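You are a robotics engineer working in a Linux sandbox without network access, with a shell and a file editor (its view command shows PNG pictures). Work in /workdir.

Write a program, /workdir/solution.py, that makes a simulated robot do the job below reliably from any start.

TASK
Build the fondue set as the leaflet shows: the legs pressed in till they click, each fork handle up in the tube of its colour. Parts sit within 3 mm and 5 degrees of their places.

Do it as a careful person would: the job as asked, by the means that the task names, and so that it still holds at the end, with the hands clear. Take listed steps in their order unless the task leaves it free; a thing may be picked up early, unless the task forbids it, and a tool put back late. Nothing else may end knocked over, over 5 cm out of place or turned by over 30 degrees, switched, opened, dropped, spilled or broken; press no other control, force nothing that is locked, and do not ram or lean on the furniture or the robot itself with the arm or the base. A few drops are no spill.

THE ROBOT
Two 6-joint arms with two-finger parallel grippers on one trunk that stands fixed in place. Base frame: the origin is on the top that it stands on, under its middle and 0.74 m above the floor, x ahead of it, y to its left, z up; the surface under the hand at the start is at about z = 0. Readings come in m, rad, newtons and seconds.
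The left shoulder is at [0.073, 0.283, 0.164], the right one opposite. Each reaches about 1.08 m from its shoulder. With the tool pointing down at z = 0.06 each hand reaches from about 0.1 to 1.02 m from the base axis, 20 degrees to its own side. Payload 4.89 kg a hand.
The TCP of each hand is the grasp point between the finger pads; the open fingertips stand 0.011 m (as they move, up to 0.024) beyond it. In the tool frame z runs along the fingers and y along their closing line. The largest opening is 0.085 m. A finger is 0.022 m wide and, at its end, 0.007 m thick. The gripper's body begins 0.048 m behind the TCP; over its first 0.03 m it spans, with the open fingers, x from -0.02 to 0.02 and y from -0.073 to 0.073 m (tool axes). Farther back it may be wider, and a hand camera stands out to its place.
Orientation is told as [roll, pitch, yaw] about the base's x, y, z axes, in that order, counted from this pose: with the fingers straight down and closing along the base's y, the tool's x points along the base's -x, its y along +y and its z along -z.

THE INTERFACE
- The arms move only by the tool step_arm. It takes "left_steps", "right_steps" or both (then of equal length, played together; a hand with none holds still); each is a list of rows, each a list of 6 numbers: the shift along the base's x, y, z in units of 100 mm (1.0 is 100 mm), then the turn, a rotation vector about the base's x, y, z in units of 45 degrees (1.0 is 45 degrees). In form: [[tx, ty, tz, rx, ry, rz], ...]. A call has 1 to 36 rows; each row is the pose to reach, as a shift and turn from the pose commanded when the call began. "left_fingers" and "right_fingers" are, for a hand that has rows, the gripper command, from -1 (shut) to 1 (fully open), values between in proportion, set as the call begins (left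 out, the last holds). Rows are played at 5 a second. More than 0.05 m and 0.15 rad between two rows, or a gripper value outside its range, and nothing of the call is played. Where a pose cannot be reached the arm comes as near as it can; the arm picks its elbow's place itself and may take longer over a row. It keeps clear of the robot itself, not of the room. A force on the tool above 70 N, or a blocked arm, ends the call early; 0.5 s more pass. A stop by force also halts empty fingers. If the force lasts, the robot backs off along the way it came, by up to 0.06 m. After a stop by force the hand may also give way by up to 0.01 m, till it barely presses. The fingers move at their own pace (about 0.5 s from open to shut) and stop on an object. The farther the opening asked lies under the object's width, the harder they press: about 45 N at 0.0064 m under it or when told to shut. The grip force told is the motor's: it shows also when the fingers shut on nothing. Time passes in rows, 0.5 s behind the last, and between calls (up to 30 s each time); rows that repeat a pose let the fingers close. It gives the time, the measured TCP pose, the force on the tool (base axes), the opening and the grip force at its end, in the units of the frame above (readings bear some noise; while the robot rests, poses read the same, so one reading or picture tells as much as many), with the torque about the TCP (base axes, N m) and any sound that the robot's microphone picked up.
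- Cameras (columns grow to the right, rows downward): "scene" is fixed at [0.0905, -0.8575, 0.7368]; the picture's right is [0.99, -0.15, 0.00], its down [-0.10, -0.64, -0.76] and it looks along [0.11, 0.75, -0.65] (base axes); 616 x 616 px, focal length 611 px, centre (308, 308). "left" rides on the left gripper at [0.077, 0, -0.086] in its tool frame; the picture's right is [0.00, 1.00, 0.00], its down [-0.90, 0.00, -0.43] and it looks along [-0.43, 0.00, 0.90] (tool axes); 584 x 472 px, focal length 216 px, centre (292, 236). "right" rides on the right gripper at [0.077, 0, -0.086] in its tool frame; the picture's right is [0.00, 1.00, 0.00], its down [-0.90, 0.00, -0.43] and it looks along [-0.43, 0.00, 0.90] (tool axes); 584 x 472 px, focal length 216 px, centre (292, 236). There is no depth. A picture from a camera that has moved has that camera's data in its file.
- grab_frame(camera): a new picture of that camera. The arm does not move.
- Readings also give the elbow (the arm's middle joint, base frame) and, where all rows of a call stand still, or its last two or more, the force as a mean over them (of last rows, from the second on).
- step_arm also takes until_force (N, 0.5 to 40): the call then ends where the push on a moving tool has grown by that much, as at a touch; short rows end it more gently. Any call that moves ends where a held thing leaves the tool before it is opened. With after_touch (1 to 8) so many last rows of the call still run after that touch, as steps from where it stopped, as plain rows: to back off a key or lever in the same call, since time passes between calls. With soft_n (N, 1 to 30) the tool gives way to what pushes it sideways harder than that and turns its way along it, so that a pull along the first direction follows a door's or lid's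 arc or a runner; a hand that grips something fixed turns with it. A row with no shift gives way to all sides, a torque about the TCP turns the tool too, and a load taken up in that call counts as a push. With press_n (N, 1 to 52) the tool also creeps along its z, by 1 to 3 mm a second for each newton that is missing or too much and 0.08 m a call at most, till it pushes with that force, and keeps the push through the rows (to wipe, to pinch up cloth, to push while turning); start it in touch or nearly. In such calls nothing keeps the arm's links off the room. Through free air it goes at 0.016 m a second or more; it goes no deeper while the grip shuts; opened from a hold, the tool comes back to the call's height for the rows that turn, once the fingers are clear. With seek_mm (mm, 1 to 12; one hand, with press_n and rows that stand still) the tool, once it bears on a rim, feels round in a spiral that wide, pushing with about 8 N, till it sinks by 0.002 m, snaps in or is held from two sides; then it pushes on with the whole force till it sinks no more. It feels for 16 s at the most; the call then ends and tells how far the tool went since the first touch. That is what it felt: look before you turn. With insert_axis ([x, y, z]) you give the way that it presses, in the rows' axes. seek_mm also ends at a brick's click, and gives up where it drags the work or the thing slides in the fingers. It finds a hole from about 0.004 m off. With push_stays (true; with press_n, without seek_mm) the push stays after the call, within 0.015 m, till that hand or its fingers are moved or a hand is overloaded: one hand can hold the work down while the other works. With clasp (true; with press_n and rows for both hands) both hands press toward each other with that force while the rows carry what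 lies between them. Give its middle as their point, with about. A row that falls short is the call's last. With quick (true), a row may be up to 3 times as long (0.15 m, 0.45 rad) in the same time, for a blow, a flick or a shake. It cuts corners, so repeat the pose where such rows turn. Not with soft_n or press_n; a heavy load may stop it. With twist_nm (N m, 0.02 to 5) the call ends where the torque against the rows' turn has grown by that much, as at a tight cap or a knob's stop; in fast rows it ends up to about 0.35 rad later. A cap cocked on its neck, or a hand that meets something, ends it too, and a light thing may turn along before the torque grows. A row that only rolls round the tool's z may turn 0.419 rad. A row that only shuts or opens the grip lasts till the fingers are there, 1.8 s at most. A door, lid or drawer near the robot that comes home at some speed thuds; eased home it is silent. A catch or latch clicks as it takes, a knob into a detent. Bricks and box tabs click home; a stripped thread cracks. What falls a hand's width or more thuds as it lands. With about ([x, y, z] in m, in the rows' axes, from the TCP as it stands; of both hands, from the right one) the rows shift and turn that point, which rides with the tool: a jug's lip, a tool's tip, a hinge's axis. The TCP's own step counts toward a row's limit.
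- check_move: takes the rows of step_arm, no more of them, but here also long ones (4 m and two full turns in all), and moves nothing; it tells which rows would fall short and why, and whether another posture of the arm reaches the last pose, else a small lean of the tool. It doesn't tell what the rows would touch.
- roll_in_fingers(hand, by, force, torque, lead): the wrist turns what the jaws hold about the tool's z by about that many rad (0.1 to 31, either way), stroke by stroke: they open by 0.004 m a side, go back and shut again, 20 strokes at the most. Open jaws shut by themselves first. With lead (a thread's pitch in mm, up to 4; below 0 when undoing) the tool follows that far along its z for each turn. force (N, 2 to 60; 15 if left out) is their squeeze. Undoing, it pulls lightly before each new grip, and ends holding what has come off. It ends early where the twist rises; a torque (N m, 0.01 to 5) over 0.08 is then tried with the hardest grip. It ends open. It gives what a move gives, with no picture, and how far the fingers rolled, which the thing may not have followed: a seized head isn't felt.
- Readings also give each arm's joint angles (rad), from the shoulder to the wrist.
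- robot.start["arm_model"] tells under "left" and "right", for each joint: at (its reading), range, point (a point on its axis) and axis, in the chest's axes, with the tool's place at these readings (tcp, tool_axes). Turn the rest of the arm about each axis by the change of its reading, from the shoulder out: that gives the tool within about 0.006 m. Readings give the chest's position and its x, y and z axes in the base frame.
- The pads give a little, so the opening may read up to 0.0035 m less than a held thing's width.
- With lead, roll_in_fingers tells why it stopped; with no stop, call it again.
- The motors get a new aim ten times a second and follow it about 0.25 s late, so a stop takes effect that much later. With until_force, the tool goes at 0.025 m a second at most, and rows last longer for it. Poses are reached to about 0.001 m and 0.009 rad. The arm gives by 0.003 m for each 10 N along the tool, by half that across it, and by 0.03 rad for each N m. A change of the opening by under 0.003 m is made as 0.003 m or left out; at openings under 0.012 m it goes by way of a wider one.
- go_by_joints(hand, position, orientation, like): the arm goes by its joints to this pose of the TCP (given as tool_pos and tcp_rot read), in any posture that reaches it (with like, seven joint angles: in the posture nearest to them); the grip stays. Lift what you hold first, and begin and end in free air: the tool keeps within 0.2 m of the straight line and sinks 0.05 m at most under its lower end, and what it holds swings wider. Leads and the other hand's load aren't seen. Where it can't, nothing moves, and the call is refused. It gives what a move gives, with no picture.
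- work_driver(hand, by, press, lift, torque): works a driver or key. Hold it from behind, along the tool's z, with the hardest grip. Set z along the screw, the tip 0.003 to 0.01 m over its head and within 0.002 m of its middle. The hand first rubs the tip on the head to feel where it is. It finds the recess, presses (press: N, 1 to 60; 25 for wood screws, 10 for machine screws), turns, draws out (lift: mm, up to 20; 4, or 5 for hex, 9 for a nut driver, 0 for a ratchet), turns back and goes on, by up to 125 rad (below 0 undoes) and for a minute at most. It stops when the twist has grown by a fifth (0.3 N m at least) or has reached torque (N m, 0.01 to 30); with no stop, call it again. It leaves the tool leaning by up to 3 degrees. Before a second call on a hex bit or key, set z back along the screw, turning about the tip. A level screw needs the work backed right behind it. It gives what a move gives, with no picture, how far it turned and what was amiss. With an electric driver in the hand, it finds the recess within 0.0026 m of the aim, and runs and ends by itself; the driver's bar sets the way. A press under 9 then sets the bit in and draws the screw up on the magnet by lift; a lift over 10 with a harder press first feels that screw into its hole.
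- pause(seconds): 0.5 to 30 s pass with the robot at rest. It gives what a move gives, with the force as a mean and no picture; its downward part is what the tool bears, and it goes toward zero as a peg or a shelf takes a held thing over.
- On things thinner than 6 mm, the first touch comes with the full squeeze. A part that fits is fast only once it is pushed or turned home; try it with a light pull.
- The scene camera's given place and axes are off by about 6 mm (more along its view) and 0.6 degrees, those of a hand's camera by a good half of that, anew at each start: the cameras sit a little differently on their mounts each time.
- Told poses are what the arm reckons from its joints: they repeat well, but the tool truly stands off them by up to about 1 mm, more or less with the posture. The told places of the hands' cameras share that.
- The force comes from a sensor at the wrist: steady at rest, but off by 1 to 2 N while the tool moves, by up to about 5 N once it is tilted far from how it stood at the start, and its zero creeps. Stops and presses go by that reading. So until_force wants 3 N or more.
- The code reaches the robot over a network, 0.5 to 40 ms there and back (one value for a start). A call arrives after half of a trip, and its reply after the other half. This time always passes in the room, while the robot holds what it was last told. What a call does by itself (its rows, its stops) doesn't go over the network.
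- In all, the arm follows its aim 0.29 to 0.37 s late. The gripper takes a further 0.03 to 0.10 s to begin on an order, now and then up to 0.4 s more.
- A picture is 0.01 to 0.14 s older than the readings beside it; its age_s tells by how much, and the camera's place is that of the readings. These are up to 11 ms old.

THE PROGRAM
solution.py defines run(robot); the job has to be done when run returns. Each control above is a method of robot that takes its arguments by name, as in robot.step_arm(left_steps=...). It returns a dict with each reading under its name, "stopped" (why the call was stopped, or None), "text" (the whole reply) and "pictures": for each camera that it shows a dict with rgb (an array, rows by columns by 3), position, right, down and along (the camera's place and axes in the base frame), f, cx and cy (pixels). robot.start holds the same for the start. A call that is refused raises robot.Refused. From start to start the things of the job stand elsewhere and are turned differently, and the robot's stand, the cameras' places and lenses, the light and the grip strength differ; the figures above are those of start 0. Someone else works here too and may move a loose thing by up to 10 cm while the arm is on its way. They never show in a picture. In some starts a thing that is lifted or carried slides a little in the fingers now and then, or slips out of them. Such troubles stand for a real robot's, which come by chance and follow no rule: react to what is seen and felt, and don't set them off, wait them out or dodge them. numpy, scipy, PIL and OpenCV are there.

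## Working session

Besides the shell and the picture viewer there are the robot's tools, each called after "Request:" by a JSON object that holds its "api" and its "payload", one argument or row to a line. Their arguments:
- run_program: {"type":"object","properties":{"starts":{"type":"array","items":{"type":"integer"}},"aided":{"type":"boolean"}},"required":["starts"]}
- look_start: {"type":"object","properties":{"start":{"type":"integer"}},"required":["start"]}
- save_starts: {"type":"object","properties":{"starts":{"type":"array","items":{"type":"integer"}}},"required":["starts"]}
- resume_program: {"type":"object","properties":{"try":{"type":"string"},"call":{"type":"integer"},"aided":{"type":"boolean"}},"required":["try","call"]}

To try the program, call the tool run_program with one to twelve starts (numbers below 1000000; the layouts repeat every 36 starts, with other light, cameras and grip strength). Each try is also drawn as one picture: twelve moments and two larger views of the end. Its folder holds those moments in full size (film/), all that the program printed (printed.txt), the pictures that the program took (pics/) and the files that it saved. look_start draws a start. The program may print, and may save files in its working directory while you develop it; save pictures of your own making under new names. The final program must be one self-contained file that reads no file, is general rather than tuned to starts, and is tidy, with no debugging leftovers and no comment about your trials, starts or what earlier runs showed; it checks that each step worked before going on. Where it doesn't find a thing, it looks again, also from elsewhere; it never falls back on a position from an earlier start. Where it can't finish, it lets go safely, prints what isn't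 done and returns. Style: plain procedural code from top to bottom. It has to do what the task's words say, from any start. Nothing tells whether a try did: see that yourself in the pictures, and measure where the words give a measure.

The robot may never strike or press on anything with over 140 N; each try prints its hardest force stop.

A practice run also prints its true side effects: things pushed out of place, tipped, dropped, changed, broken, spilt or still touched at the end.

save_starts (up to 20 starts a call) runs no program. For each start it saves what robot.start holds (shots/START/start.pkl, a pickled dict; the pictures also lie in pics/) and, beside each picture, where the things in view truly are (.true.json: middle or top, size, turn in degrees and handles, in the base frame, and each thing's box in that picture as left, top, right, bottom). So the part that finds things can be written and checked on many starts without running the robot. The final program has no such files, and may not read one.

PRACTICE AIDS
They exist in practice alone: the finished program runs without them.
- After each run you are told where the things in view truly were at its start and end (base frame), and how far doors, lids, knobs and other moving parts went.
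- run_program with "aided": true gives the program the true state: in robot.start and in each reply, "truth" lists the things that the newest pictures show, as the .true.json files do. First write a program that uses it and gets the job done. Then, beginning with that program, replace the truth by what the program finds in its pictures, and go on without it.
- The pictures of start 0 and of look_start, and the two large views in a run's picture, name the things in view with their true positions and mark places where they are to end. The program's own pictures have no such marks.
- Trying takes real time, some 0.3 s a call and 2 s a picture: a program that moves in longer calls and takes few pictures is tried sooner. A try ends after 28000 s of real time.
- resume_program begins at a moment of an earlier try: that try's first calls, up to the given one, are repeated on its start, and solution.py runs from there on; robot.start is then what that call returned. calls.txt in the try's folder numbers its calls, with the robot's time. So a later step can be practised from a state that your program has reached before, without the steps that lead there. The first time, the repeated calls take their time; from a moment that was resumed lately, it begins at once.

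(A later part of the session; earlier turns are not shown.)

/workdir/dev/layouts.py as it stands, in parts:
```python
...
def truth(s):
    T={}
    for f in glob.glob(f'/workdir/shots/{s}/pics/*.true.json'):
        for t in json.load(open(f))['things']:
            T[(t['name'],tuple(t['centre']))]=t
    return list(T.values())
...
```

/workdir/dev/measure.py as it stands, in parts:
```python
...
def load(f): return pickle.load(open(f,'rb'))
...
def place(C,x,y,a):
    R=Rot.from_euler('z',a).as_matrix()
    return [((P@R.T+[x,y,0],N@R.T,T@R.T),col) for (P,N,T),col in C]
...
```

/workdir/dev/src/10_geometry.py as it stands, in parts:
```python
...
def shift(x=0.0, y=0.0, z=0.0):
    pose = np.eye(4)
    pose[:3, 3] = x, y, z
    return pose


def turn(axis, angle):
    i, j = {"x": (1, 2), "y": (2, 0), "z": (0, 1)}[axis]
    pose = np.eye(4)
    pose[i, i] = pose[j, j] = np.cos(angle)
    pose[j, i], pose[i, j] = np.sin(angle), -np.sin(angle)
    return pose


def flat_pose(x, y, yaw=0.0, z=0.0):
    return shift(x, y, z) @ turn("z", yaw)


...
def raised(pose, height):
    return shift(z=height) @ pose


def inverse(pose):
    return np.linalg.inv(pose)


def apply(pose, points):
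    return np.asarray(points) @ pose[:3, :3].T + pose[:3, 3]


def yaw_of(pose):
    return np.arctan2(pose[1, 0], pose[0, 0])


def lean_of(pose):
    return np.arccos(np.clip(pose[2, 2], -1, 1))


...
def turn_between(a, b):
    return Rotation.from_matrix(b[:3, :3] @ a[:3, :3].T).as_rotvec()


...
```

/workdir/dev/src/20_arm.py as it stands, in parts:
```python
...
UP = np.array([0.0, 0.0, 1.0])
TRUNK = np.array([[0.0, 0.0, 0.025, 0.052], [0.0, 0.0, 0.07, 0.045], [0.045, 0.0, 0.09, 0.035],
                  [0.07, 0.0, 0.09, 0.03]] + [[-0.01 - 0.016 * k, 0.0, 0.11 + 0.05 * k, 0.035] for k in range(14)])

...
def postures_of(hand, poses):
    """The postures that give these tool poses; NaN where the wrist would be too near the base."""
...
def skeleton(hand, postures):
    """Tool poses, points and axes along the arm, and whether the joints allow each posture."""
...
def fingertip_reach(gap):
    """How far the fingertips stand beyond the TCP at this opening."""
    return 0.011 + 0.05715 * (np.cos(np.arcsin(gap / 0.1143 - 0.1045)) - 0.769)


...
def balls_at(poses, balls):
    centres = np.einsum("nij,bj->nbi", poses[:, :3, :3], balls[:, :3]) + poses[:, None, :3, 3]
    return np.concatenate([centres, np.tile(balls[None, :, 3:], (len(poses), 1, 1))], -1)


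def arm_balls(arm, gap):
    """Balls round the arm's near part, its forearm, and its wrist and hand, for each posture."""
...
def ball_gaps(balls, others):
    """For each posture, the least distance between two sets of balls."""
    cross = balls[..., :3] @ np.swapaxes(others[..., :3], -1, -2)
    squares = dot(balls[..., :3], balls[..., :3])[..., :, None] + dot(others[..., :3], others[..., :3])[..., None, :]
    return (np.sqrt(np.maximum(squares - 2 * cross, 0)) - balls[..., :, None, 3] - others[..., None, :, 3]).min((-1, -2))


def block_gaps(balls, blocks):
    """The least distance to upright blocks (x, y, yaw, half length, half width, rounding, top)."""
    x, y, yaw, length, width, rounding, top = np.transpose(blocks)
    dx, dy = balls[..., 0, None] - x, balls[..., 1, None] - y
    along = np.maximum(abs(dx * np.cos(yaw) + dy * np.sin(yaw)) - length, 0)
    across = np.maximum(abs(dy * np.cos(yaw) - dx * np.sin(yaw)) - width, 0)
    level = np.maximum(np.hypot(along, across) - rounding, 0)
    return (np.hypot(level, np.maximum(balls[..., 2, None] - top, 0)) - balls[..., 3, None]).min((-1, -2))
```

View /tmp/f.jpg

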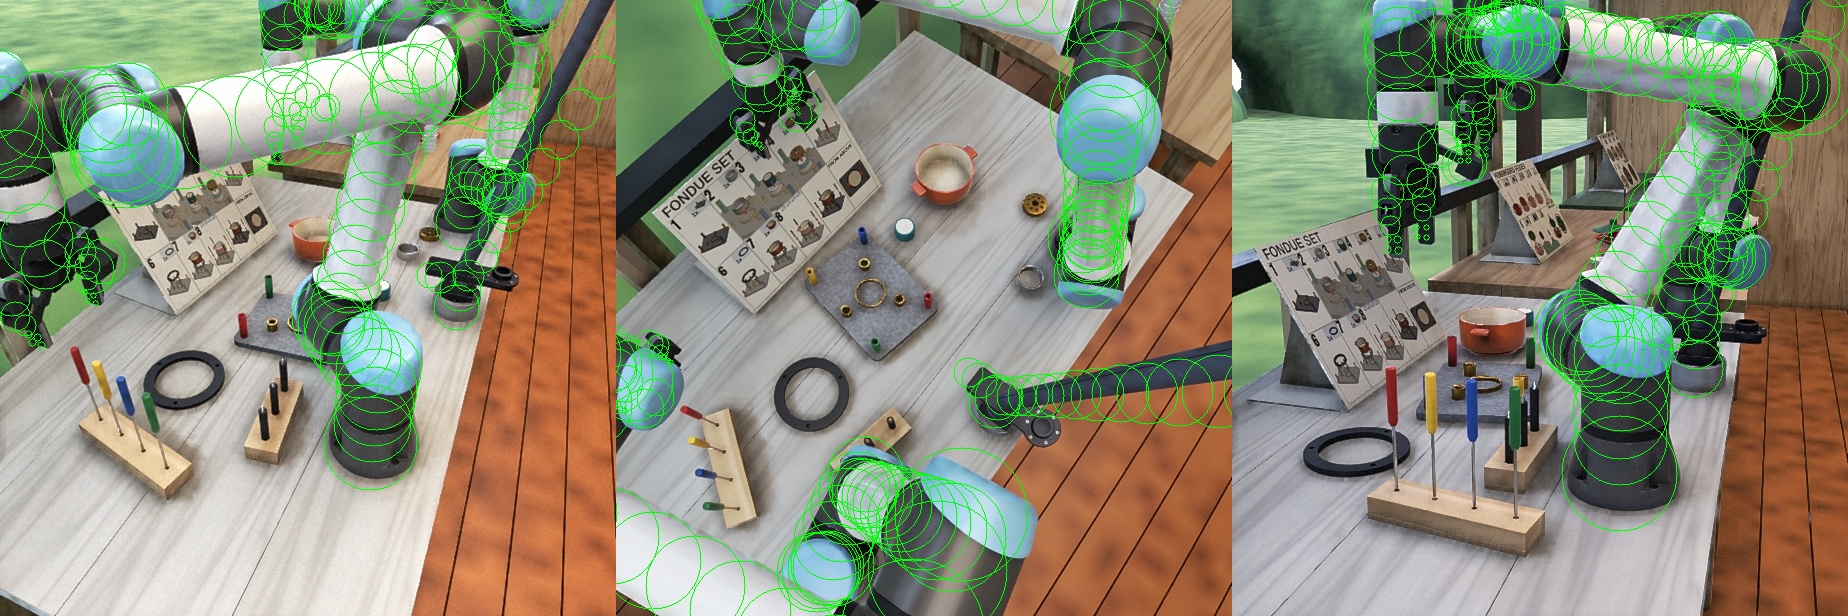

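```bash
cd /workdir; python3 - <<'E'
s=open('dev/src/20_arm.py').read()
s=s.replace("""[0.045, 0.0, 0.09, 0.035],
                  [0.07, 0.0, 0.09, 0.03]] + [[-0.01 - 0.016 * k, 0.0, 0.11 + 0.05 * k, 0.035] for k in range(14)])""","""[0.04, 0.0, 0.09, 0.035]]
                 + [[-0.01 - 0.012 * k, 0.0, 0.11 + 0.05 * k, 0.033] for k in range(17)])""")
open('dev/src/20_arm.py','w').write(s)
E
cat > dev/src/15_parts.py <<'E'
# ---------------------------------------------------------------- the parts

# Outer radius and height of each kind of part.
SIZE = {"cup": (0.028, 0.024), "tin": (0.0235, 0.032), "crown": (0.028, 0.017), "leg": (0.007, 0.098),
        "ring": (0.076, 0.010), "pot": (0.067, 0.070), "fork": (0.0065, 0.185)}
BOARD_HALF, BOARD_TOP = (0.125, 0.0925), 0.014
THIRDS = np.radians([90, 210, 330])
SOCKETS = 0.066 * np.stack([np.cos(THIRDS), np.sin(THIRDS)], -1)
SOCKET_RADIUS, SOCKET_TOP = 0.0114, 0.0355
COLLAR_RADIUS, COLLAR_TOP = 0.033, 0.0234
TUBES = {"red": (-0.105, -0.072), "green": (-0.105, 0.072), "blue": (0.105, -0.072), "yellow": (0.105, 0.072)}
TUBE_RADIUS, TUBE_TOP = 0.0085, 0.071
RING_INNER = 0.052
RACK_HALF = {"leg rack": 0.080, "fork rack": 0.1075}
RACK_TOP, RACK_FLOOR, RACK_PITCH = 0.032, 0.008, 0.055
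LEAFLET_HALF, LEAFLET_TOP, LEAFLET_SLOPE = 0.21, 0.265, 0.53
LEGS = ("first leg", "second leg", "third leg")
FORKS = tuple(colour + " fork" for colour in TUBES)

# Height of each part's underside when it is in its place.
SEAT = {"cup": 0.014, "tin": 0.017, "crown": 0.038, "leg": 0.008, "ring": 0.094, "pot": 0.098, "fork": 0.014}


def kind_of(name):
    return name.split()[-1]


def blocks_of(name, pose):
    """Upright blocks (x, y, yaw, half length, half width, rounding, top) that enclose a thing."""
    kind, yaw = kind_of(name), yaw_of(pose)

    def block(spot, length, width, rounding, top):
        return [*apply(pose, [*spot, 0.0])[:2], yaw, length, width, rounding, pose[2, 3] + top]

    if kind == "board":
        return ([block((0, 0), *BOARD_HALF, 0, BOARD_TOP), block((0, 0), 0, 0, COLLAR_RADIUS, COLLAR_TOP)]
                + [block(spot, 0, 0, SOCKET_RADIUS, SOCKET_TOP) for spot in SOCKETS]
                + [block(spot, 0, 0, TUBE_RADIUS, TUBE_TOP) for spot in TUBES.values()])
    if kind == "rack":
        return [block((0, 0), RACK_HALF[name], 0.028, 0, RACK_TOP)]
    if kind == "leaflet":
        return [block((0.1 + LEAFLET_SLOPE * top / 2, 0), 0.1 - LEAFLET_SLOPE * top / 2, LEAFLET_HALF, 0.008, top + 0.012)
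                for top in np.linspace(0, LEAFLET_TOP, 10)]
    radius, height = SIZE[kind]
    if lean_of(pose) > 0.7:
        middle = apply(pose, [0, 0, height / 2])
        length = height / 2 * np.sin(lean_of(pose))
        return [[*middle[:2], np.arctan2(pose[1, 2], pose[0, 2]), length, 0, radius, middle[2] + radius]]
    handles = [block((0, 0), 0.088, 0.018, 0, 0.062)] if kind == "pot" else []
    return [block((0, 0), 0, 0, radius, height)] + handles


def balls_of(kind):
    """Balls (x, y, z, radius) that fill a part, in its own frame."""
    radius, height = SIZE[kind]
    if kind in ("leg", "fork"):
        return np.array([[0, 0, z, radius] for z in np.arange(radius, height, 0.015)])
    size = min(height / 2, radius) + 0.004
    balls = [[(radius - size + 0.004) * np.cos(a), (radius - size + 0.004) * np.sin(a), height / 2, size]
             for a in np.linspace(0, 2 * np.pi, 24 if kind == "ring" else 8, endpoint=False)]
    return np.array(balls + ([[x, 0, 0.055, 0.02] for x in (-0.075, 0.075)] if kind == "pot" else []))


E
cat > dev/src/30_plan.py <<'E'
# ---------------------------------------------------------------- clearance and routes

def table_blocks(without=()):
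    blocks = [block for name, pose in state["where"].items() if name not in without for block in blocks_of(name, pose)]
    return np.array(blocks + [[0, 0, 0, 2, 2, 0, 0]])


def posture_now(hand):
    return postures_of(hand, state["aim"][hand])[0]


def body_of(hand, posture):
    return np.concatenate(arm_balls(skeleton(hand, posture), FULL_GAP), 1)[0]


def clearance(hand, postures, gap, load=None, touching=(), other=None):
    """The room left round the arm in each posture: for the arm as a whole, and for the hand among the things.

    load is (name, its pose in the tool frame). touching names the things that hand and load may touch.
    other is the other arm's posture; without it only that arm's base counts.
    """
    arm = skeleton(hand, np.nan_to_num(postures))
    near, middle, far = arm_balls(arm, gap)
    carried = (load[0],) if load else ()
    among_things = block_gaps(far, table_blocks(carried + tuple(touching)))
    if load:
        load_balls = balls_at(arm["poses"] @ load[1], balls_of(kind_of(load[0])))
        far = np.concatenate([far, load_balls], 1)
        if not touching:
            among_things = np.minimum(among_things, block_gaps(load_balls, table_blocks(carried)))
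    others = body_of(OTHER[hand], posture_now(OTHER[hand]) if other is None else other)
    whole = np.concatenate([near, middle, far], 1)
    room = np.min([block_gaps(np.concatenate([near[:, 5:], middle], 1), table_blocks(carried)) - 0.002,
                   ball_gaps(far, near) - 0.008, ball_gaps(far[:, 13:], middle) - 0.008,
                   ball_gaps(whole, TRUNK) - 0.008, ball_gaps(whole, others[:5] if other is None else others) - 0.02], 0)
    return np.where(arm["allowed"] & np.isfinite(postures).all(-1).reshape(-1), room, -1.0), among_things


def between(corners):
    """Postures along straight pieces through these postures, finely spaced."""
    steps = np.array([0.04, 0.02, 0.02, 0.1, 0.1, 0.12])
    pieces = [np.linspace(a, b, int(np.max(abs(b - a) / steps)) + 2)[1:] for a, b in zip(corners, corners[1:])]
    return np.concatenate([[corners[0]]] + pieces)


def find_route(hand, start, goal, gap, load=None, other=None):
    """Postures from start to goal, as low as the things on the table allow; None if there is no way."""
    top = max(start[2], goal[2])
    for height in top + np.array([0.0, 0.04, 0.09, 0.15, 0.22, 0.3]):
        for limits in ((0.0, 1.0), (0.3, 0.72), (0.3, 0.4)):
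            high = np.array([start, goal])
            high[:, 1], high[:, 2] = np.clip(high[:, 1], *limits), height
            route = between([start, high[0], high[1], goal])
            room, among_things = clearance(hand, route, gap, load, other=other)
            if room[1:].min() >= min(0, max(room[0], -0.03)) - 1e-4 and among_things.min() >= min(0.02, *among_things[[0, -1]]) - 0.001:
                return route
    return None


def free_swing(hand):
    """The range that the first joint can turn through before the shoulder meets something."""
    now = posture_now(hand)[0]
    swings = np.arange(-2.84, 2.85, 0.02)
    postures = np.array([[swing, 0.4, 0.4, 0, np.pi / 2, 0] for swing in swings])
    shoulder = arm_balls(skeleton(hand, postures), FULL_GAP)[0][:, 5:10]
    blocked = swings[(block_gaps(shoulder, table_blocks(state["held"])) < 0.002) & (abs(swings - now) > 0.02)]
    return max([-2.85, *blocked[blocked < now]]), min([2.85, *blocked[blocked > now]])


def waiting_postures(hand):
    """Raised postures in which an arm can wait, the handiest first."""
    now, (low, high) = posture_now(hand), free_swing(hand)
    swings = np.unique(np.clip(np.radians(np.arange(-150, 151, 15)), low + 0.06, high - 0.06))
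    postures = np.array([[swing, reach, height, 0, np.pi / 2, np.clip(now[5], -1.5, 1.5)]
                         for swing in swings for reach, height in ((0.36, 0.36), (0.26, 0.52), (0.5, 0.6), (0.3, 0.62))])
    return postures[np.argsort(abs(postures[:, 0] + 0.5) + 0.3 * abs(postures[:, 0] - now[0]) + 3 * postures[:, 2])]


def plan_trip(hand, start, poses, gap, load=None):
    """A way to the first of these poses with room for all of them: (the other arm's route or None, own route)."""
    work, other = postures_of(hand, poses), OTHER[hand]
    route = find_route(hand, start, work[0], gap, load) if np.isfinite(work).all() else None
    if route is None:
        return None
    swept = np.concatenate([route, work])
    alone = np.minimum(clearance(hand, swept, gap, load)[0], 0.015) - 1e-4
    if (clearance(hand, swept, gap, load, other=posture_now(other))[0] >= alone).all():
        return None, route
    waiting = waiting_postures(other)
    waiting = waiting[clearance(other, waiting, FULL_GAP)[0] > 0]
    for spare in (0.03, 0.0):
        tried = 0
        for posture in waiting:
            if tried < 6 and clearance(hand, work, gap, load, other=posture)[0].min() >= min(spare, alone[len(route):].min()):
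                tried += 1
                route = find_route(hand, start, work[0], gap, load, posture)
                aside = None if route is None else find_route(other, posture_now(other), posture, FULL_GAP, other=start)
                if aside is not None:
                    return aside, route
    return None


E
cat > dev/src/40_move.py <<'E'
# ---------------------------------------------------------------- moving

def tool_pose(hand):
    reading = state["reading"]
    pose = shift(*reading[hand + "_tool_pos"])
    pose[:3, :3] = Rotation.from_euler("xyz", reading[hand + "_tcp_rot"]).as_matrix()
    return pose @ DOWNWARD


def gap_of(hand):
    return state["reading"][hand + "_finger_gap"]


def force_on(hand):
    return np.array(state["reading"][hand + "_contact_force"])


def rows_for(hand, poses):
    start = state["aim"][hand]
    return [[float(v) for v in (*(pose[:3, 3] - start[:3, 3]) * 10, *turn_between(start, pose) / (np.pi / 4))]
            for pose in poses]


def blend(a, b, share):
    pose = shift(*(a[:3, 3] + share * (b[:3, 3] - a[:3, 3])))
    pose[:3, :3] = Rotation.from_rotvec(share * turn_between(a, b)).as_matrix() @ a[:3, :3]
    return pose


def play(hand, poses, gap=None, **options):
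    """One step_arm call through these poses; tells whether the hand got to the last one."""
    options[hand + "_steps"] = rows_for(hand, poses)
    if gap is not None:
        options[hand + "_fingers"] = float(np.clip(2 * gap / FULL_GAP - 1, -1, 1))
    reply = state["reading"] = state["robot"].step_arm(**options)
    measured = tool_pose(hand)
    arrived = (not reply["stopped"] and np.linalg.norm(measured[:3, 3] - poses[-1][:3, 3]) < 0.004
               and np.linalg.norm(turn_between(measured, poses[-1])) < 0.05)
    state["aim"][hand] = blend(poses[-1], measured, 0.4) if arrived and "press_n" not in options else measured
    return arrived


def straight(hand, goal, step=0.03, rest=0, **options):
    """Moves the tool along a straight line, by at most step in each row."""
    start = state["aim"][hand]
    count = max(np.linalg.norm(goal[:3, 3] - start[:3, 3]) / step, np.linalg.norm(turn_between(start, goal)) / 0.1, 1)
    count = min(int(np.ceil(count)), 36 - rest)
    return play(hand, [blend(start, goal, k / count) for k in range(1, count + 1)] + [goal] * rest, **options)


def follow(hand, route, gap=None):
    """Moves the arm along a route of postures and lets it come to rest."""
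    poses = list(skeleton(hand, route)["poses"])
    rows, last = [], state["aim"][hand]
    for pose, following in zip(poses, poses[1:]):
        if np.linalg.norm(following[:3, 3] - last[:3, 3]) > 0.044 or np.linalg.norm(turn_between(last, following)) > 0.135:
            rows.append(pose)
            last = pose
    rows += [poses[-1]] * 2
    calls = -(-len(rows) // 21)
    return all(play(hand, [rows[k] for k in chunk], gap) for chunk in np.array_split(np.arange(len(rows)), calls))


def travel(hand, poses, gap=None, load=None):
    """Takes the hand to the first of these poses, after the other arm has made room for all of them."""
    trip = plan_trip(hand, posture_now(hand), poses, gap_of(hand) if load else FULL_GAP, load)
    if trip is None or (trip[0] is not None and not follow(OTHER[hand], trip[0])):
        return False
    return follow(hand, trip[1], gap)


def set_fingers(hand, gap):
    play(hand, [state["aim"][hand]] * 4, gap)


E
python3 - <<'E'
s=open('/workdir/dev/src/30_plan.py').read()
s=s.replace("""    steps = np.array([0.04, 0.02, 0.02, 0.1, 0.1, 0.12])
    pieces = [np.linspace(a, b, int(np.max(abs(b - a) / steps)) + 2)[1:] for a, b in zip(corners, corners[1:])]
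""","""    pieces = []
    for a, b in zip(corners, corners[1:]):
        change = abs(b - a)
        way = np.linalg.norm([change[0] * (max(a[1], b[1]) + 0.15), change[1], change[2]]) + 0.25 * change[3:5].sum()
        pieces.append(np.linspace(a, b, int(max(way / 0.021, change[[0, 3, 4, 5]].sum() / 0.13)) + 2)[1:])
""")
open('/workdir/dev/src/30_plan.py','w').write(s)
E
cat > dev/src/60_grasp.py <<'E'
# ---------------------------------------------------------------- choosing a grasp

# For each kind: the width between the pads, the opening on the way in, the height of the fingertips over the
# part's underside, the level distance of the grasp from its axis, and the lifts at pick-up and over its place.
GRIP = {"cup": (0.056, 0.070, 0.0115, 0.0, 0.08, 0.075), "tin": (0.047, 0.064, 0.023, 0.0, 0.08, 0.07),
        "crown": (0.056, 0.070, 0.003, 0.0, 0.08, 0.06), "leg": (0.014, 0.034, 0.058, 0.0, 0.07, 0.06),
        "ring": (0.024, 0.042, 0.0015, 0.064, 0.10, 0.04), "pot": (0.005, 0.030, 0.040, 0.0648, 0.09, 0.04),
        "fork": (0.013, 0.034, 0.150, 0.0, 0.07, 0.075)}
TILTS = np.radians([0, 12, -12, 24, -24, 36, -36])


def tool_on(kind, yaw, tilt):
    """The tool's pose in the frame of an upright part that it grips, heading this way and tilted about its closing line."""
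    width, _, tips, offset = GRIP[kind][:4]
    height = tips + fingertip_reach(width) * np.cos(tilt)
    if kind not in ("leg", "fork", "pot"):
        height += 0.011 * abs(np.sin(tilt))
    return turn("z", yaw) @ shift(0, offset, height) @ turn("y", tilt) @ DOWNWARD


def grasps_on(kind):
    """All the grasps worth trying on an upright part, each with a cost."""
    grasps = []
    for tilt in TILTS:
        if abs(tilt) > 0.45 and kind in ("crown", "ring") or abs(tilt) > 0.3 and kind == "ring":
            continue
        for yaw in np.radians(np.arange(0, 360, 15)):
            if kind == "pot" and abs(np.cos(yaw)) < 0.6:
                continue
            grasp = tool_on(kind, yaw, tilt)
            if kind in ("ring", "pot"):
                grasps.append((shift(*(-2 * grasp[:2, 3] * 1.0)) @ grasp, 6 * abs(tilt)))
            grasps.append((grasp, 6 * abs(tilt)))
    return grasps


def same_looking(kind):
    """The turns about its axis that leave a part as it was."""
    count = {"ring": 3, "pot": 2}.get(kind, 24)
    return [turn("z", 2 * np.pi * k / count) for k in range(count)]


def pose_costs(hand, poses, lift, gap, load, touching):
    """How awkward it is to come down to each of these tool poses; infinite where it can't be done."""
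    low, high = free_swing(hand)
    cost = np.zeros(len(poses))
    for height in (0.0, lift):
        postures = postures_of(hand, raised(poses, height))
        room, among_things = clearance(hand, postures, gap, load, touching)
        cost += 40 * np.maximum(0.025 - room, 0) + 60 * np.maximum(0.012 - among_things, 0)
        cost += 0.1 * np.nan_to_num(postures[:, 5]) ** 2 / 2 + 4 * np.maximum(np.nan_to_num(postures[:, 1]) - 0.65, 0)
        cost[(room < 0) | (among_things < 0) | ~((postures[:, 0] > low) & (postures[:, 0] < high))] = np.inf
    return cost


def best_release(hand, name, in_tool, target, touching):
    """The tool poses that put a held part at the target, as (cost, pose), the best first."""
    kind = kind_of(name)
    poses = np.array([target @ alike @ inverse(in_tool) for alike in same_looking(kind)])
    costs = pose_costs(hand, poses, GRIP[kind][5], GRIP[kind][1], (name, in_tool), touching)
    return [(costs[k], poses[k]) for k in np.argsort(costs) if np.isfinite(costs[k])]


def choose_grasp(name, target, touching, hands=HANDS):
    """The hand and the grasp, in the part's frame, with which the part can be taken to the target."""
    kind, where = kind_of(name), state["where"][name]
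    width, opening, _, _, lift, over = GRIP[kind]
    grasps = grasps_on(kind)
    options = []
    for hand in hands:
        costs = pose_costs(hand, np.array([where @ grasp for grasp, _ in grasps]), lift, opening, None, (name,))
        costs += [extra for _, extra in grasps]
        releases = {}
        for k in np.argsort(costs)[:np.isfinite(costs).sum()]:
            if options and costs[k] > min(option[0] for option in options) + 2:
                break
            grasp = grasps[k][0]
            key = k if kind in ("ring", "pot") else round(grasp[2, 0], 3)
            if key not in releases:
                releases[key] = best_release(hand, name, inverse(grasp), target, touching)
            options += [(costs[k] + cost, hand, grasp, pose) for cost, pose in releases[key][:2]]
    for _, hand, grasp, release in sorted(options, key=lambda option: option[0])[:25]:
        pick = where @ grasp
        if plan_trip(hand, posture_now(hand), [raised(pick, lift), pick], FULL_GAP) is None:
            continue
        lifted = postures_of(hand, raised(pick, lift))[0]
        if plan_trip(hand, lifted, [raised(release, over), release], width, (name, inverse(grasp))) is not None:
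            return hand, grasp
    return None


E
cat > dev/sim.py <<'E'
"""offline planning check with true layouts"""
import sys,glob,pickle,time
sys.path.insert(0,'/workdir/dev')
from layouts import truth
for f in sorted(glob.glob('/workdir/dev/src/[0-8]*.py')): exec(compile(open(f).read(),f,'exec'))
exec(open('/workdir/dev/aid.py').read())
def setup(s):
    d=pickle.load(open(f'/workdir/shots/{s}/start.pkl','rb'))
    state.clear(); state.update(base={h:np.array(d['arm_model'][h]['point'][0])*[1,1,0] for h in HANDS},reading=d,held=())
    state['aim']={h:raised(tool_pose(h),0.05) for h in HANDS}
    state['where']=from_truth(truth(s))
def goto(hand,poses,gap,load=None):
    t=plan_trip(hand,posture_now(hand),poses,gap,load)
    if t is None: return '!'
    if t[0] is not None: state['aim'][OTHER[hand]]=skeleton(OTHER[hand],t[0][-1])['poses'][0]
    state['aim'][hand]=poses[0]; return '' if t[0] is None else 'p'
if __name__=='__main__':
  for s in [int(a) for a in sys.argv[1:]] or range(20):
    setup(s); W=state['where']; out=[]; t0=time.time()
    for name,target,touch in jobs():
        if name not in W: continue
        k=kind_of(name); c=choose_grasp(name,target,touch)
        if c is None: out.append(name.split()[0].upper()+'!!!'); W[name]=target; continue
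        h,g=c; pick=W[name]@g
        a=goto(h,[raised(pick,GRIP[k][4]),pick],FULL_GAP)
        state['held']=(name,)
        rel=best_release(h,name,inverse(g),target,touch)
        b=goto(h,[raised(rel[0][1],GRIP[k][5]),rel[0][1]],GRIP[k][0],(name,inverse(g))) if rel else '?'
        state['held']=(); W[name]=target
        tl=round(np.degrees(np.arcsin(g[2,0])))
        out.append(f"{name[:3]}:{h[0]}{tl or ''}{a}{b}")
    print(s,' '.join(out),round(time.time()-t0,1),flush=True)
E
cat > dev/aid.py <<'E'
def from_truth(T):
    W={}; legs=[]
    for t in T:
        n=t['name']; c=t['centre']; P=flat_pose(c[0],c[1],np.radians(t['yaw']),t['foot_top_z'][0])
        n={'basalt board':'board','burner cup':'cup','fuel tin':'tin','flame crown':'crown','stand ring':'ring','enamel caquelon':'pot'}.get(n,n.replace(' dipping',''))
        if n=='stand leg': legs.append(P)
        elif n=='leaflet': W[n]=P@turn('z',np.pi/2)@shift(-0.096)
        else: W[n]=P
    for n,P in zip(LEGS,sorted(legs,key=lambda P:P[1,3])): W[n]=P
    return W
def jobs():
    B=state['where']['board']
    return ([(n,raised(B,SEAT[n]),t) for n,t in(('cup',('cup',)),('tin',('cup',)),('crown',('tin','cup')))]
      +[(n,B@shift(*s,SEAT['leg']),(n,)) for n,s in zip(LEGS,SOCKETS)]+[('ring',raised(B,SEAT['ring']),('ring',)),('pot',raised(B,SEAT['pot']),('ring',))]
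      +[(c+' fork',B@shift(*s,SEAT['fork']),(c+' fork',)) for c,s in TUBES.items()])
E
python3 dev/sim.py
```

```text
Traceback (most recent call last):
  File "/workdir/dev/sim.py", line 22, in <module>
    k=kind_of(name); c=choose_grasp(name,target,touch)
                       ~~~~~~~~~~~~^^^^^^^^^^^^^^^^^^^
  File "/workdir/dev/src/60_grasp.py", line 84, in choose_grasp
    if plan_trip(hand, posture_now(hand), [raised(pick, lift), pick], FULL_GAP) is None:
       ~~~~~~~~~^^^^^^^^^^^^^^^^^^^^^^^^^^^^^^^^^^^^^^^^^^^^^^^^^^^^^^^^^^^^^^^
  File "/workdir/dev/src/30_plan.py", line 97, in plan_trip
    if tried < 6 and clearance(hand, work, gap, load, other=posture)[0].min() >= min(spare, alone[len(route):].min()):
                                                                                                  ~~~^^^^^^^
TypeError: object of type 'NoneType' has no len()
```

```bash
cd /workdir; python3 - <<'E'
s=open('dev/src/30_plan.py').read()
s=s.replace("min(spare, alone[len(route):].min())","min(spare, alone[-len(work):].min())")
open('dev/src/30_plan.py','w').write(s)
s=open('dev/src/60_grasp.py').read()
s=s.replace("abs(np.cos(yaw)) < 0.6","abs(np.cos(yaw)) < 0.45")
open('dev/src/60_grasp.py','w').write(s)
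E
python3 dev/sim.py
```

```text
0 cup:l-12p tin:l cro:rp fir:rp sec:lp THIRD!!! rin:l pot:rp red:lp gre:l blu:l yel:l 122.4
1 cup:lp CROWN!!! FIRST!!! SECOND!!! THIRD!!! RING!!! pot:l-24pp red:lp gre:l-12p blu:l yel:l 383.0
Still running in the background as job /tmp/bash_jobs.1000/9f635e9f1b2f (pid 931).
```

```bash
cd /workdir; kill -- -$(cat /tmp/bash_jobs.1000/9f635e9f1b2f/pid); cat > /tmp/a.py <<'E'
import sys; sys.argv=sys.argv[:1]; __name__='x'
exec(open('/workdir/dev/sim.py').read())
np.set_printoptions(precision=3,suppress=True,linewidth=150)
setup(0)
import cProfile
r=between([posture_now('left'),posture_now('left')+[1,.2,0,0,0,0]]); print(len(r))
t=time.time()
for i in range(10): clearance('left',r,.085,other=posture_now('right'))
print((time.time()-t)/10)
for s in range(20):
    setup(s); print(s,[np.degrees(free_swing(h)).round() for h in HANDS],[round(np.degrees(posture_now(h)[0])) for h in HANDS],[clearance(h,posture_now(h),.085,other=posture_now(OTHER[h]))[0] for h in HANDS])
E
timeout 100 python3 /tmp/a.py
```

```text
28
0.00982680320739746
0 [array([-30., 163.]), array([-163.,  163.])] [-5, 40] [array([0.047]), array([0.098])]
1 [array([ -8., 163.]), array([-163.,  163.])] [26, 14] [array([0.064]), array([0.029])]
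2 [array([-71., 163.]), array([-163.,  163.])] [-49, 40] [array([0.038]), array([0.098])]
3 [array([-85., 163.]), array([-163.,  163.])] [-13, 22] [array([0.025]), array([0.093])]
4 [array([-25., 163.]), array([-163.,  163.])] [-4, 31] [array([0.036]), array([0.098])]
5 [array([-61., 163.]), array([-163.,  163.])] [-34, 39] [array([0.051]), array([0.098])]
6 [array([-44., 163.]), array([-163.,  163.])] [-26, 41] [array([0.027]), array([0.098])]
7 [array([-66., 163.]), array([-163.,  163.])] [-17, 25] [array([0.06]), array([0.098])]
8 [array([-163.,  163.]), array([-163.,  163.])] [14, 0] [array([0.07]), array([0.081])]
9 [array([-163.,  163.]), array([-163.,  163.])] [-9, -1] [array([0.059]), array([0.064])]
10 [array([-26., 163.]), array([-163.,  163.])] [0, 39] [array([0.041]), array([0.098])]
11 [array([-163.,  163.]), array([-163.,  163.])] [-22, 30] [array([0.014]), array([0.098])]
12 [array([-54., 163.]), array([-163.,  163.])] [-39, 40] [array([0.026]), array([0.098])]
13 [array([-72., 163.]), array([-163.,  163.])] [-13, 29] [array([0.096]), array([0.098])]
14 [array([-50., 163.]), array([-163.,  163.])] [-34, 43] [array([0.026]), array([0.098])]
15 [array([-163.,  163.]), array([-163.,  163.])] [8, 0] [array([0.098]), array([0.083])]
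16 [array([-60., 163.]), array([-163.,  163.])] [-5, 0] [array([0.059]), array([0.098])]
17 [array([-60., 163.]), array([-163.,  163.])] [-20, 26] [array([0.056]), array([0.098])]
18 [array([-76., 163.]), array([-163.,  163.])] [-7, 17] [array([0.098]), array([0.098])]
19 [array([-31., 163.]), array([-163.,  163.])] [-19, 34] [array([0.015]), array([0.098])]
```

```bash
cd /workdir; python3 - <<'E'
s=open('dev/src/30_plan.py').read()
i=s.index("def plan_trip")
s=s[:i]+'''def plan_trip(hand, start, poses, gap, load=None):
    """A way to the first of these poses with room for all of them: (the other arm's route or None, own route)."""
    work, other = postures_of(hand, poses), OTHER[hand]
    route = find_route(hand, start, work[0], gap, load) if np.isfinite(work).all() else None
    if route is None:
        return None
    arm = skeleton(hand, np.concatenate([route[2::2], work]))
    swept = arm_balls(arm, gap) + ([balls_at(arm["poses"] @ load[1], balls_of(kind_of(load[0])))] if load else [])
    swept = np.concatenate(swept, 1).reshape(-1, 4)

    def room_beside(posture):
        return ball_gaps(body_of(other, posture)[5:], swept)

    if room_beside(posture_now(other)) > 0.06:
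        return None, route
    waiting = waiting_postures(other)
    waiting = waiting[clearance(other, waiting, FULL_GAP)[0] > 0]
    rooms = np.minimum([room_beside(posture) for posture in waiting], 0.08)
    for k in np.argsort(-rooms, kind="stable")[:6]:
        if rooms[k] > max(0.02, room_beside(posture_now(other)) + 0.005):
            aside = find_route(other, posture_now(other), waiting[k], FULL_GAP, other=start)
            if aside is not None:
                return aside, route
    return (None, route) if room_beside(posture_now(other)) > 0.02 else None


'''
s=s.replace("((0.36, 0.36), (0.26, 0.52), (0.5, 0.6), (0.3, 0.62))","((0.36, 0.36), (0.22, 0.5), (0.2, 0.64))")
open('dev/src/30_plan.py','w').write(s)
s=open('dev/src/20_arm.py').read()
s=s.replace('''    x, y, yaw, length, width, rounding, top = np.transpose(blocks)
''','''    balls = balls.astype(np.float32)
    x, y, yaw, length, width, rounding, top = np.transpose(blocks).astype(np.float32)
''').replace('''    level = np.maximum(np.hypot(along, across) - rounding, 0)
    return (np.hypot(level, np.maximum(balls[..., 2, None] - top, 0)) - balls[..., 3, None]).min((-1, -2))''','''    level = np.maximum(np.sqrt(along ** 2 + across ** 2) - rounding, 0)
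    return (np.sqrt((level ** 2 + np.maximum(balls[..., 2, None] - top, 0) ** 2).min(-1)) - balls[..., 3]).min(-1)''')
s=s.replace('''    cross = balls''','''    balls, others = balls.astype(np.float32), others.astype(np.float32)
    cross = balls''')
open('dev/src/20_arm.py','w').write(s)
E
export OPENBLAS_NUM_THREADS=1; timeout 500 python3 dev/sim.py
```

```text
0 cup:l-12p tin:l cro:rp fir:rp sec:lp THIRD!!! rin:l pot:rp red:lp gre:l blu:l yel:l 39.8
1 cup:lpp CROWN!!! fir:l sec:lp thi:l rin:l pot:l-24 red:l gre:l-12p blu:l yel:l 35.2
2 cup:lp tin:rp CROWN!!! fir:l12p sec:l24 thi:l12 rin:l pot:l red:l gre:l blu:l YELLOW!!! 32.3
3 cup:l-12p tin:rp cro:r24 fir:lp sec:l rin:l pot:rp red:lp gre:l12 blu:l yel:l 28.2
4 CUP!!! tin:l cro:l-12p fir:l sec:rp thi:r rin:lp pot:rp red:lp gre:l blu:l yel:l 50.2
5 cup:lp tin:rp CROWN!!! fir:lp sec:l12 thi:l-12 rin:l pot:rp red:lp gre:l blu:l yel:l 25.8
6 cup:lp tin:rp cro:r12 fir:lp sec:l THIRD!!! rin:l pot:rp red:lp gre:l blu:l yel:l 43.4
7 tin:r fir:rp sec:r thi:lp rin:l pot:rp red:lp gre:l-12 blu:l yel:l 4.3
8 cup:rp tin:r cro:l-12p fir:l sec:l rin:l pot:rp red:lp gre:l blu:l yel:l 40.3
9 cup:r TIN!!! cro:r12 fir:r sec:rp thi:rp rin:lp pot:rp red:lp gre:l blu:l yel:lp 19.7
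10 tin:lp cro:l fir:l sec:l THIRD!!! rin:l pot:rp red:lp gre:l12 blu:l12 yel:l 29.7
11 cup:r12 tin:lp CROWN!!! fir:l sec:l thi:l rin:l pot:rp red:lp gre:l blu:lp yel:l 27.6
12 cup:r tin:r cro:rp fir:rp sec:r-12 thi:l24p rin:l pot:l red:l gre:l blu:l yel:l 3.4
13 cup:r tin:r-12 CROWN!!! fir:lp sec:l thi:l rin:l pot:rp red:lp gre:l12p blu:l yel:l 21.2
14 cup:lp tin:rp cro:lp FIRST!!! sec:l24 thi:l24 rin:l pot:l red:l gre:l blu:l yel:l 22.9
15 cup:lp tin:l cro:l fir:l sec:l THIRD!!! rin:l pot:rp red:lp gre:l blu:l yel:l 34.0
16 cup:lp tin:r-12p cro:r fir:lp sec:l thi:l rin:l pot:rp red:lp gre:l blu:lp yel:l 9.1
17 cup:r tin:r cro:r fir:rp sec:r thi:lp rin:l red:l gre:l blu:l yel:l 2.4
18 cup:lp tin:l cro:r12p fir:r sec:r rin:lp pot:rp red:lp gre:l blu:l yel:l 3.6
```

```bash
cd /workdir
cat > /tmp/a.py <<'E'
import sys; sys.argv=sys.argv[:1]; __name__='x'
exec(open('/workdir/dev/sim.py').read())
np.set_printoptions(precision=3,suppress=True,linewidth=170)
for s,name in((0,'third leg'),(4,'cup'),(5,'crown'),(9,'tin'),(13,'crown')):
    setup(s); W=state['where']; k=kind_of(name)
    _,target,touch=[j for j in jobs() if j[0]==name][0]
    for h in HANDS:
        G=grasps_on(k); c=pose_costs(h,np.array([W[name]@g for g,_ in G]),GRIP[k][4],GRIP[k][1],None,(name,))+[e for _,e in G]
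        print(s,name,h,np.isfinite(c).sum())
        for i in np.argsort(c)[:2]:
            if not np.isfinite(c[i]): continue
            g=G[i][0]; pick=W[name]@g; q=postures_of(h,raised(pick,GRIP[k][4]))[0]
            rel=best_release(h,name,inverse(g),target,touch)
            print('  ',c[i].round(2),q,clearance(h,q,.085),'route',find_route(h,posture_now(h),q,.085) is not None,len(rel),rel and find_route(h,q,postures_of(h,raised(rel[0][1],GRIP[k][5]))[0],GRIP[k][0],(name,inverse(g))) is not None)
            if rel: print('     ',clearance(h,q,GRIP[k][0],(name,inverse(g))),postures_of(h,rel[0][1]))
E
OPENBLAS_NUM_THREADS=1 timeout 300 python3 /tmp/a.py
```

```text
0 third leg left 40
   1.39 [ 0.348  0.177  0.16   0.086  1.762 -1.145] (array([0.026], dtype=float32), array([0.056], dtype=float32)) route True 22 True
      (array([0.045], dtype=float32), array([0.041], dtype=float32)) [[0.839 0.601 0.09  0.209 1.56  0.053]]
   1.5 [ 0.37   0.167  0.16   0.038  1.777 -1.389] (array([0.022], dtype=float32), array([0.049], dtype=float32)) route True 22 True
      (array([0.041], dtype=float32), array([0.041], dtype=float32)) [[0.839 0.601 0.09  0.209 1.56  0.053]]
0 third leg right 113
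   0.41 [ 1.217  0.701  0.16  -0.     1.571  0.1  ] (array([0.032], dtype=float32), array([0.045], dtype=float32)) route True 22 True
      (array([0.045], dtype=float32), array([0.041], dtype=float32)) [[ 0.589  0.409  0.09  -0.     1.571  0.065]]
   0.41 [ 1.217  0.701  0.16  -0.     1.571 -0.162] (array([0.042], dtype=float32), array([0.05], dtype=float32)) route True 22 True
      (array([0.052], dtype=float32), array([0.041], dtype=float32)) [[ 0.589  0.409  0.09  -0.     1.571  0.065]]
4 cup left 108
   0.52 [ 1.351  0.586  0.111 -0.     1.571  0.112] (array([0.029], dtype=float32), array([0.078], dtype=float32)) route True 22 True
      (array([0.029], dtype=float32), array([0.076], dtype=float32)) [[ 0.596  0.435  0.045 -0.     1.571  0.037]]
   0.53 [ 1.351  0.586  0.111 -0.     1.571 -0.15 ] (array([0.029], dtype=float32), array([0.078], dtype=float32)) route True 22 True
      (array([0.029], dtype=float32), array([0.076], dtype=float32)) [[ 0.596  0.435  0.045 -0.     1.571  0.037]]
4 cup right 58
   1.26 [ 1.014  0.251  0.113  0.208  1.592 -0.101] (array([0.056], dtype=float32), array([0.079], dtype=float32)) route True 22 True
      (array([0.056], dtype=float32), array([0.076], dtype=float32)) [[0.795 0.596 0.047 0.209 1.562 0.043]]
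   1.26 [0.961 0.244 0.113 0.208 1.549 0.104] (array([0.05], dtype=float32), array([0.079], dtype=float32)) route True 22 True
      (array([0.05], dtype=float32), array([0.076], dtype=float32)) [[0.795 0.596 0.047 0.209 1.562 0.043]]
5 crown left 105
   0.33 [ 1.211  0.645  0.103 -0.     1.571  0.041] (array([0.073], dtype=float32), array([0.077], dtype=float32)) route True 22 True
      (array([0.076], dtype=float32), array([0.076], dtype=float32)) [[ 0.392  0.372  0.061 -0.     1.571 -0.027]]
   0.33 [ 1.211  0.645  0.103 -0.     1.571 -0.221] (array([0.085], dtype=float32), array([0.077], dtype=float32)) route True 22 True
      (array([0.086], dtype=float32), array([0.076], dtype=float32)) [[ 0.392  0.372  0.061 -0.     1.571 -0.027]]
5 crown right 32
   1.56 [ 0.516  0.228  0.105  0.193  1.654 -0.401] (array([0.037], dtype=float32), array([0.077], dtype=float32)) route True 23 True
      (array([0.037], dtype=float32), array([0.076], dtype=float32)) [[0.823 0.648 0.063 0.118 1.397 0.969]]
   1.58 [ 0.566  0.228  0.105  0.171  1.692 -0.61 ] (array([0.046], dtype=float32), array([0.077], dtype=float32)) route True 23 True
      (array([0.046], dtype=float32), array([0.076], dtype=float32)) [[0.823 0.648 0.063 0.118 1.397 0.969]]
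9 tin left 80
   0.89 [ 1.227  0.755  0.124 -0.     1.571 -0.675] (array([0.024], dtype=float32), array([0.084], dtype=float32)) route True 22 True
      (array([0.026], dtype=float32), array([0.076], dtype=float32)) [[ 1.051  0.542  0.061 -0.     1.571  0.039]]
   0.93 [ 1.227  0.755  0.124 -0.     1.571 -0.937] (array([0.038], dtype=float32), array([0.084], dtype=float32)) route True 22 True
      (array([0.038], dtype=float32), array([0.076], dtype=float32)) [[ 1.051  0.542  0.061 -0.     1.571  0.039]]
9 tin right 21
   2.71 [ 0.24   0.198  0.127  0.236  1.92  -0.958] (array([0.018], dtype=float32), array([0.085], dtype=float32)) route True 20 True
      (array([0.029], dtype=float32), array([0.076], dtype=float32)) [[ 0.727  0.414  0.064  0.417  1.609 -0.086]]
   2.99 [0.24  0.198 0.127 0.236 1.92  2.184] (array([0.018], dtype=float32), array([0.085], dtype=float32)) route True 19 True
      (array([0.029], dtype=float32), array([0.076], dtype=float32)) [[ 0.861  0.246  0.064 -0.36   1.79   0.524]]
13 crown left 18
   1.9 [ 1.224  0.682  0.105 -0.119  1.398 -0.964] (array([0.037], dtype=float32), array([0.077], dtype=float32)) route True 22 True
      (array([0.022], dtype=float32), array([0.076], dtype=float32)) [[ 0.925  0.444  0.063 -0.207  1.6    0.136]]
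   1.98 [ 1.283  0.72   0.103 -0.     1.571 -0.393] (array([0.015], dtype=float32), array([0.077], dtype=float32)) route True 22 True
      (array([0.015], dtype=float32), array([0.076], dtype=float32)) [[ 0.911  0.492  0.061 -0.     1.571  0.125]]
13 crown right 3
   4.28 [0.351 0.192 0.106 0.354 1.8   2.591] (array([0.006], dtype=float32), array([0.076], dtype=float32)) route True 21 True
      (array([0.012], dtype=float32), array([0.076], dtype=float32)) [[ 0.746  0.296  0.064 -0.419  1.555 -0.036]]
   4.39 [0.233 0.189 0.106 0.382 1.748 2.728] (array([0.005], dtype=float32), array([0.077], dtype=float32)) route True 21 True
      (array([0.009], dtype=float32), array([0.076], dtype=float32)) [[ 0.746  0.296  0.064 -0.419  1.555 -0.036]]
```

```bash
cd /workdir; python3 - <<'E'
s=open('dev/src/30_plan.py').read()
i=s.index("def plan_trip"); j=s.index("    def room_beside")
s=s[:i]+'''def plan_trip(hand, stops):
    """Plans a visit to each stop in turn; a stop is (poses, finger gap, load), reached at its first pose.

    Gives the route on which the other arm makes room (None if it needn't) and the route to the first stop.
    """
    other, start = OTHER[hand], posture_now(hand)
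    routes, swept = [], []
    for poses, gap, load in stops:
        work = postures_of(hand, poses)
        route = find_route(hand, routes[-1][-1] if routes else start, work[0], gap, load) if np.isfinite(work).all() else None
        if route is None:
            return None
        routes.append(route)
        arm = skeleton(hand, np.concatenate([route[2::2], work]))
        balls = arm_balls(arm, gap) + ([balls_at(arm["poses"] @ load[1], balls_of(kind_of(load[0])))] if load else [])
        swept.append(np.concatenate(balls, 1).reshape(-1, 4))
    swept, route = np.concatenate(swept), routes[0]

'''+s[j:]
s=s.replace('''    top = max(start[2], goal[2])
''','''    (low, high), top = free_swing(hand), max(start[2], goal[2])
    if not low <= goal[0] <= high:
        return None
''').replace('''            high = np.array([start, goal])
            high[:, 1], high[:, 2] = np.clip(high[:, 1], *limits), height
            route = between([start, high[0], high[1], goal])
''','''            aloft = np.array([start, goal])
            aloft[:, 1], aloft[:, 2] = np.clip(aloft[:, 1], *limits), height
            route = between([start, *aloft, goal])
''')
open('dev/src/30_plan.py','w').write(s)
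s=open('dev/src/60_grasp.py').read()
i=s.index("def choose_grasp")
s=s[:i]+'''def choose_grasp(name, target, touching, hands=HANDS):
    """The hand, the grasp (in the part's frame) and the trip with which the part can be taken to the target."""
    kind, where = kind_of(name), state["where"][name]
    width, opening, _, _, lift, over = GRIP[kind]
    grasps = grasps_on(kind)
    shortlist = []
    for hand in hands:
        costs = pose_costs(hand, np.array([where @ grasp for grasp, _ in grasps]), lift, opening, None, (name,))
        costs += [extra for _, extra in grasps]
        options, releases = [], {}
        for k in np.argsort(costs)[:np.isfinite(costs).sum()]:
            if len(options) > 8 and costs[k] > min(option[0] for option in options):
                break
            grasp = grasps[k][0]
            key = k if kind in ("ring", "pot") else round(grasp[2, 0], 3)
            if key not in releases:
                releases[key] = best_release(hand, name, inverse(grasp), target, touching)
            options += [(costs[k] + cost, hand, grasp, pose) for cost, pose in releases[key][:1]]
        shortlist += sorted(options, key=lambda option: option[0])[:12:2]
    for _, hand, grasp, release in sorted(shortlist, key=lambda option: option[0]):
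        pick = where @ grasp
        trip = plan_trip(hand, [([raised(pick, lift), pick], FULL_GAP, None),
                                ([raised(release, over), release], width, (name, inverse(grasp)))])
        if trip is not None:
            return hand, grasp, trip
    return None


'''
open('dev/src/60_grasp.py','w').write(s)
s=open('dev/src/40_move.py').read()
i=s.index("def travel"); j=s.index("def set_fingers")
s=s[:i]+'''def take_trip(hand, trip, gap=None):
    if trip is None or (trip[0] is not None and not follow(OTHER[hand], trip[0])):
        return False
    return follow(hand, trip[1], gap)


def travel(hand, poses, gap=None, load=None):
    """Takes the hand to the first of these poses, after the other arm has made room for all of them."""
    return take_trip(hand, plan_trip(hand, [(poses, gap_of(hand) if load else FULL_GAP, load)]), gap)


'''+s[j:]
open('dev/src/40_move.py','w').write(s)
s=open('dev/sim.py').read()
s=s.replace("def goto(hand,poses,gap,load=None):\n    t=plan_trip(hand,posture_now(hand),poses,gap,load)","def goto(hand,poses,gap,load=None,t=None):\n    t=t or plan_trip(hand,[(poses,gap,load)])").replace("h,g=c;","h,g,t=c;").replace("pick],FULL_GAP)","pick],FULL_GAP,t=t)")
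open('dev/sim.py','w').write(s)
E
export OPENBLAS_NUM_THREADS=1; timeout 500 python3 dev/sim.py
```

```text
0 cup:l-12p tin:l cro:rp fir:rp sec:lp thi:rp rin:lp pot:rp red:lp gre:l blu:l yel:l 2.9
1 cup:lp cro:rp fir:lp sec:lp thi:rp rin:lp pot:l-24 red:lp gre:l-12p blu:l yel:l 3.5
2 cup:lp tin:rp cro:lp fir:l12 sec:l24 thi:l12 rin:l pot:l red:l gre:l blu:l YELLOW!!! 1.5
3 cup:lp tin:rp cro:r24 fir:lp sec:rp rin:lp pot:rp red:lp gre:l12 blu:l yel:l 1.6
4 cup:lp tin:l cro:l fir:l sec:rp thi:r rin:lp pot:rp red:lp gre:l blu:l yel:l 1.6
5 cup:lp tin:rp cro:lp fir:l sec:l12 thi:l-12 rin:l pot:rp red:lp gre:l blu:l yel:l 1.5
6 cup:lp tin:rp cro:r12 fir:lp sec:rp thi:r rin:lp pot:rp red:lp gre:l blu:l yel:l 1.8
7 tin:r fir:rp sec:r thi:lp rin:l pot:rp red:lp gre:l-12 blu:l yel:l 1.4
8 cup:rp tin:r cro:lp fir:l sec:l rin:l pot:l red:l gre:l blu:l yel:l 2.4
9 cup:r tin:lp cro:r12p fir:r sec:rp thi:rp rin:lp pot:rp red:lp gre:l blu:l yel:lp 1.8
10 tin:lp cro:l fir:rp sec:r thi:r rin:lp pot:rp red:lp gre:l12 blu:l12 yel:l 1.7
11 cup:r12 tin:lp cro:lp fir:rp sec:r thi:rp rin:lp pot:rp red:lp gre:l blu:lp yel:l 1.8
12 cup:r tin:r cro:rp fir:rp sec:r-12 thi:l24p rin:l pot:l red:l gre:l blu:l yel:l 1.5
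13 cup:r tin:r-12 cro:l-12p fir:l sec:rp thi:lp rin:l pot:rp red:lp gre:l12p blu:l yel:l 1.7
14 cup:lp tin:rp cro:lp fir:rp sec:r-12 thi:l24p rin:l pot:l red:l gre:l blu:l yel:l 1.9
15 cup:lp tin:l cro:l fir:rp sec:r thi:rp rin:lp pot:rp red:lp gre:l blu:l yel:l 2.2
16 cup:lp tin:r-12p cro:r fir:lp sec:l thi:rp rin:r pot:r red:lp gre:l blu:lp yel:l 2.3
17 cup:r tin:r cro:r fir:rp sec:r thi:lp rin:l red:l gre:l blu:l yel:l 1.5
18 cup:lp tin:l cro:r12p fir:r sec:r rin:lp pot:rp red:lp gre:l blu:l yel:l 1.4
19 cup:r tin:lp cro:l fir:rp sec:r thi:r rin:lp pot:rp red:lp gre:l blu:l yel:l 1.7
```

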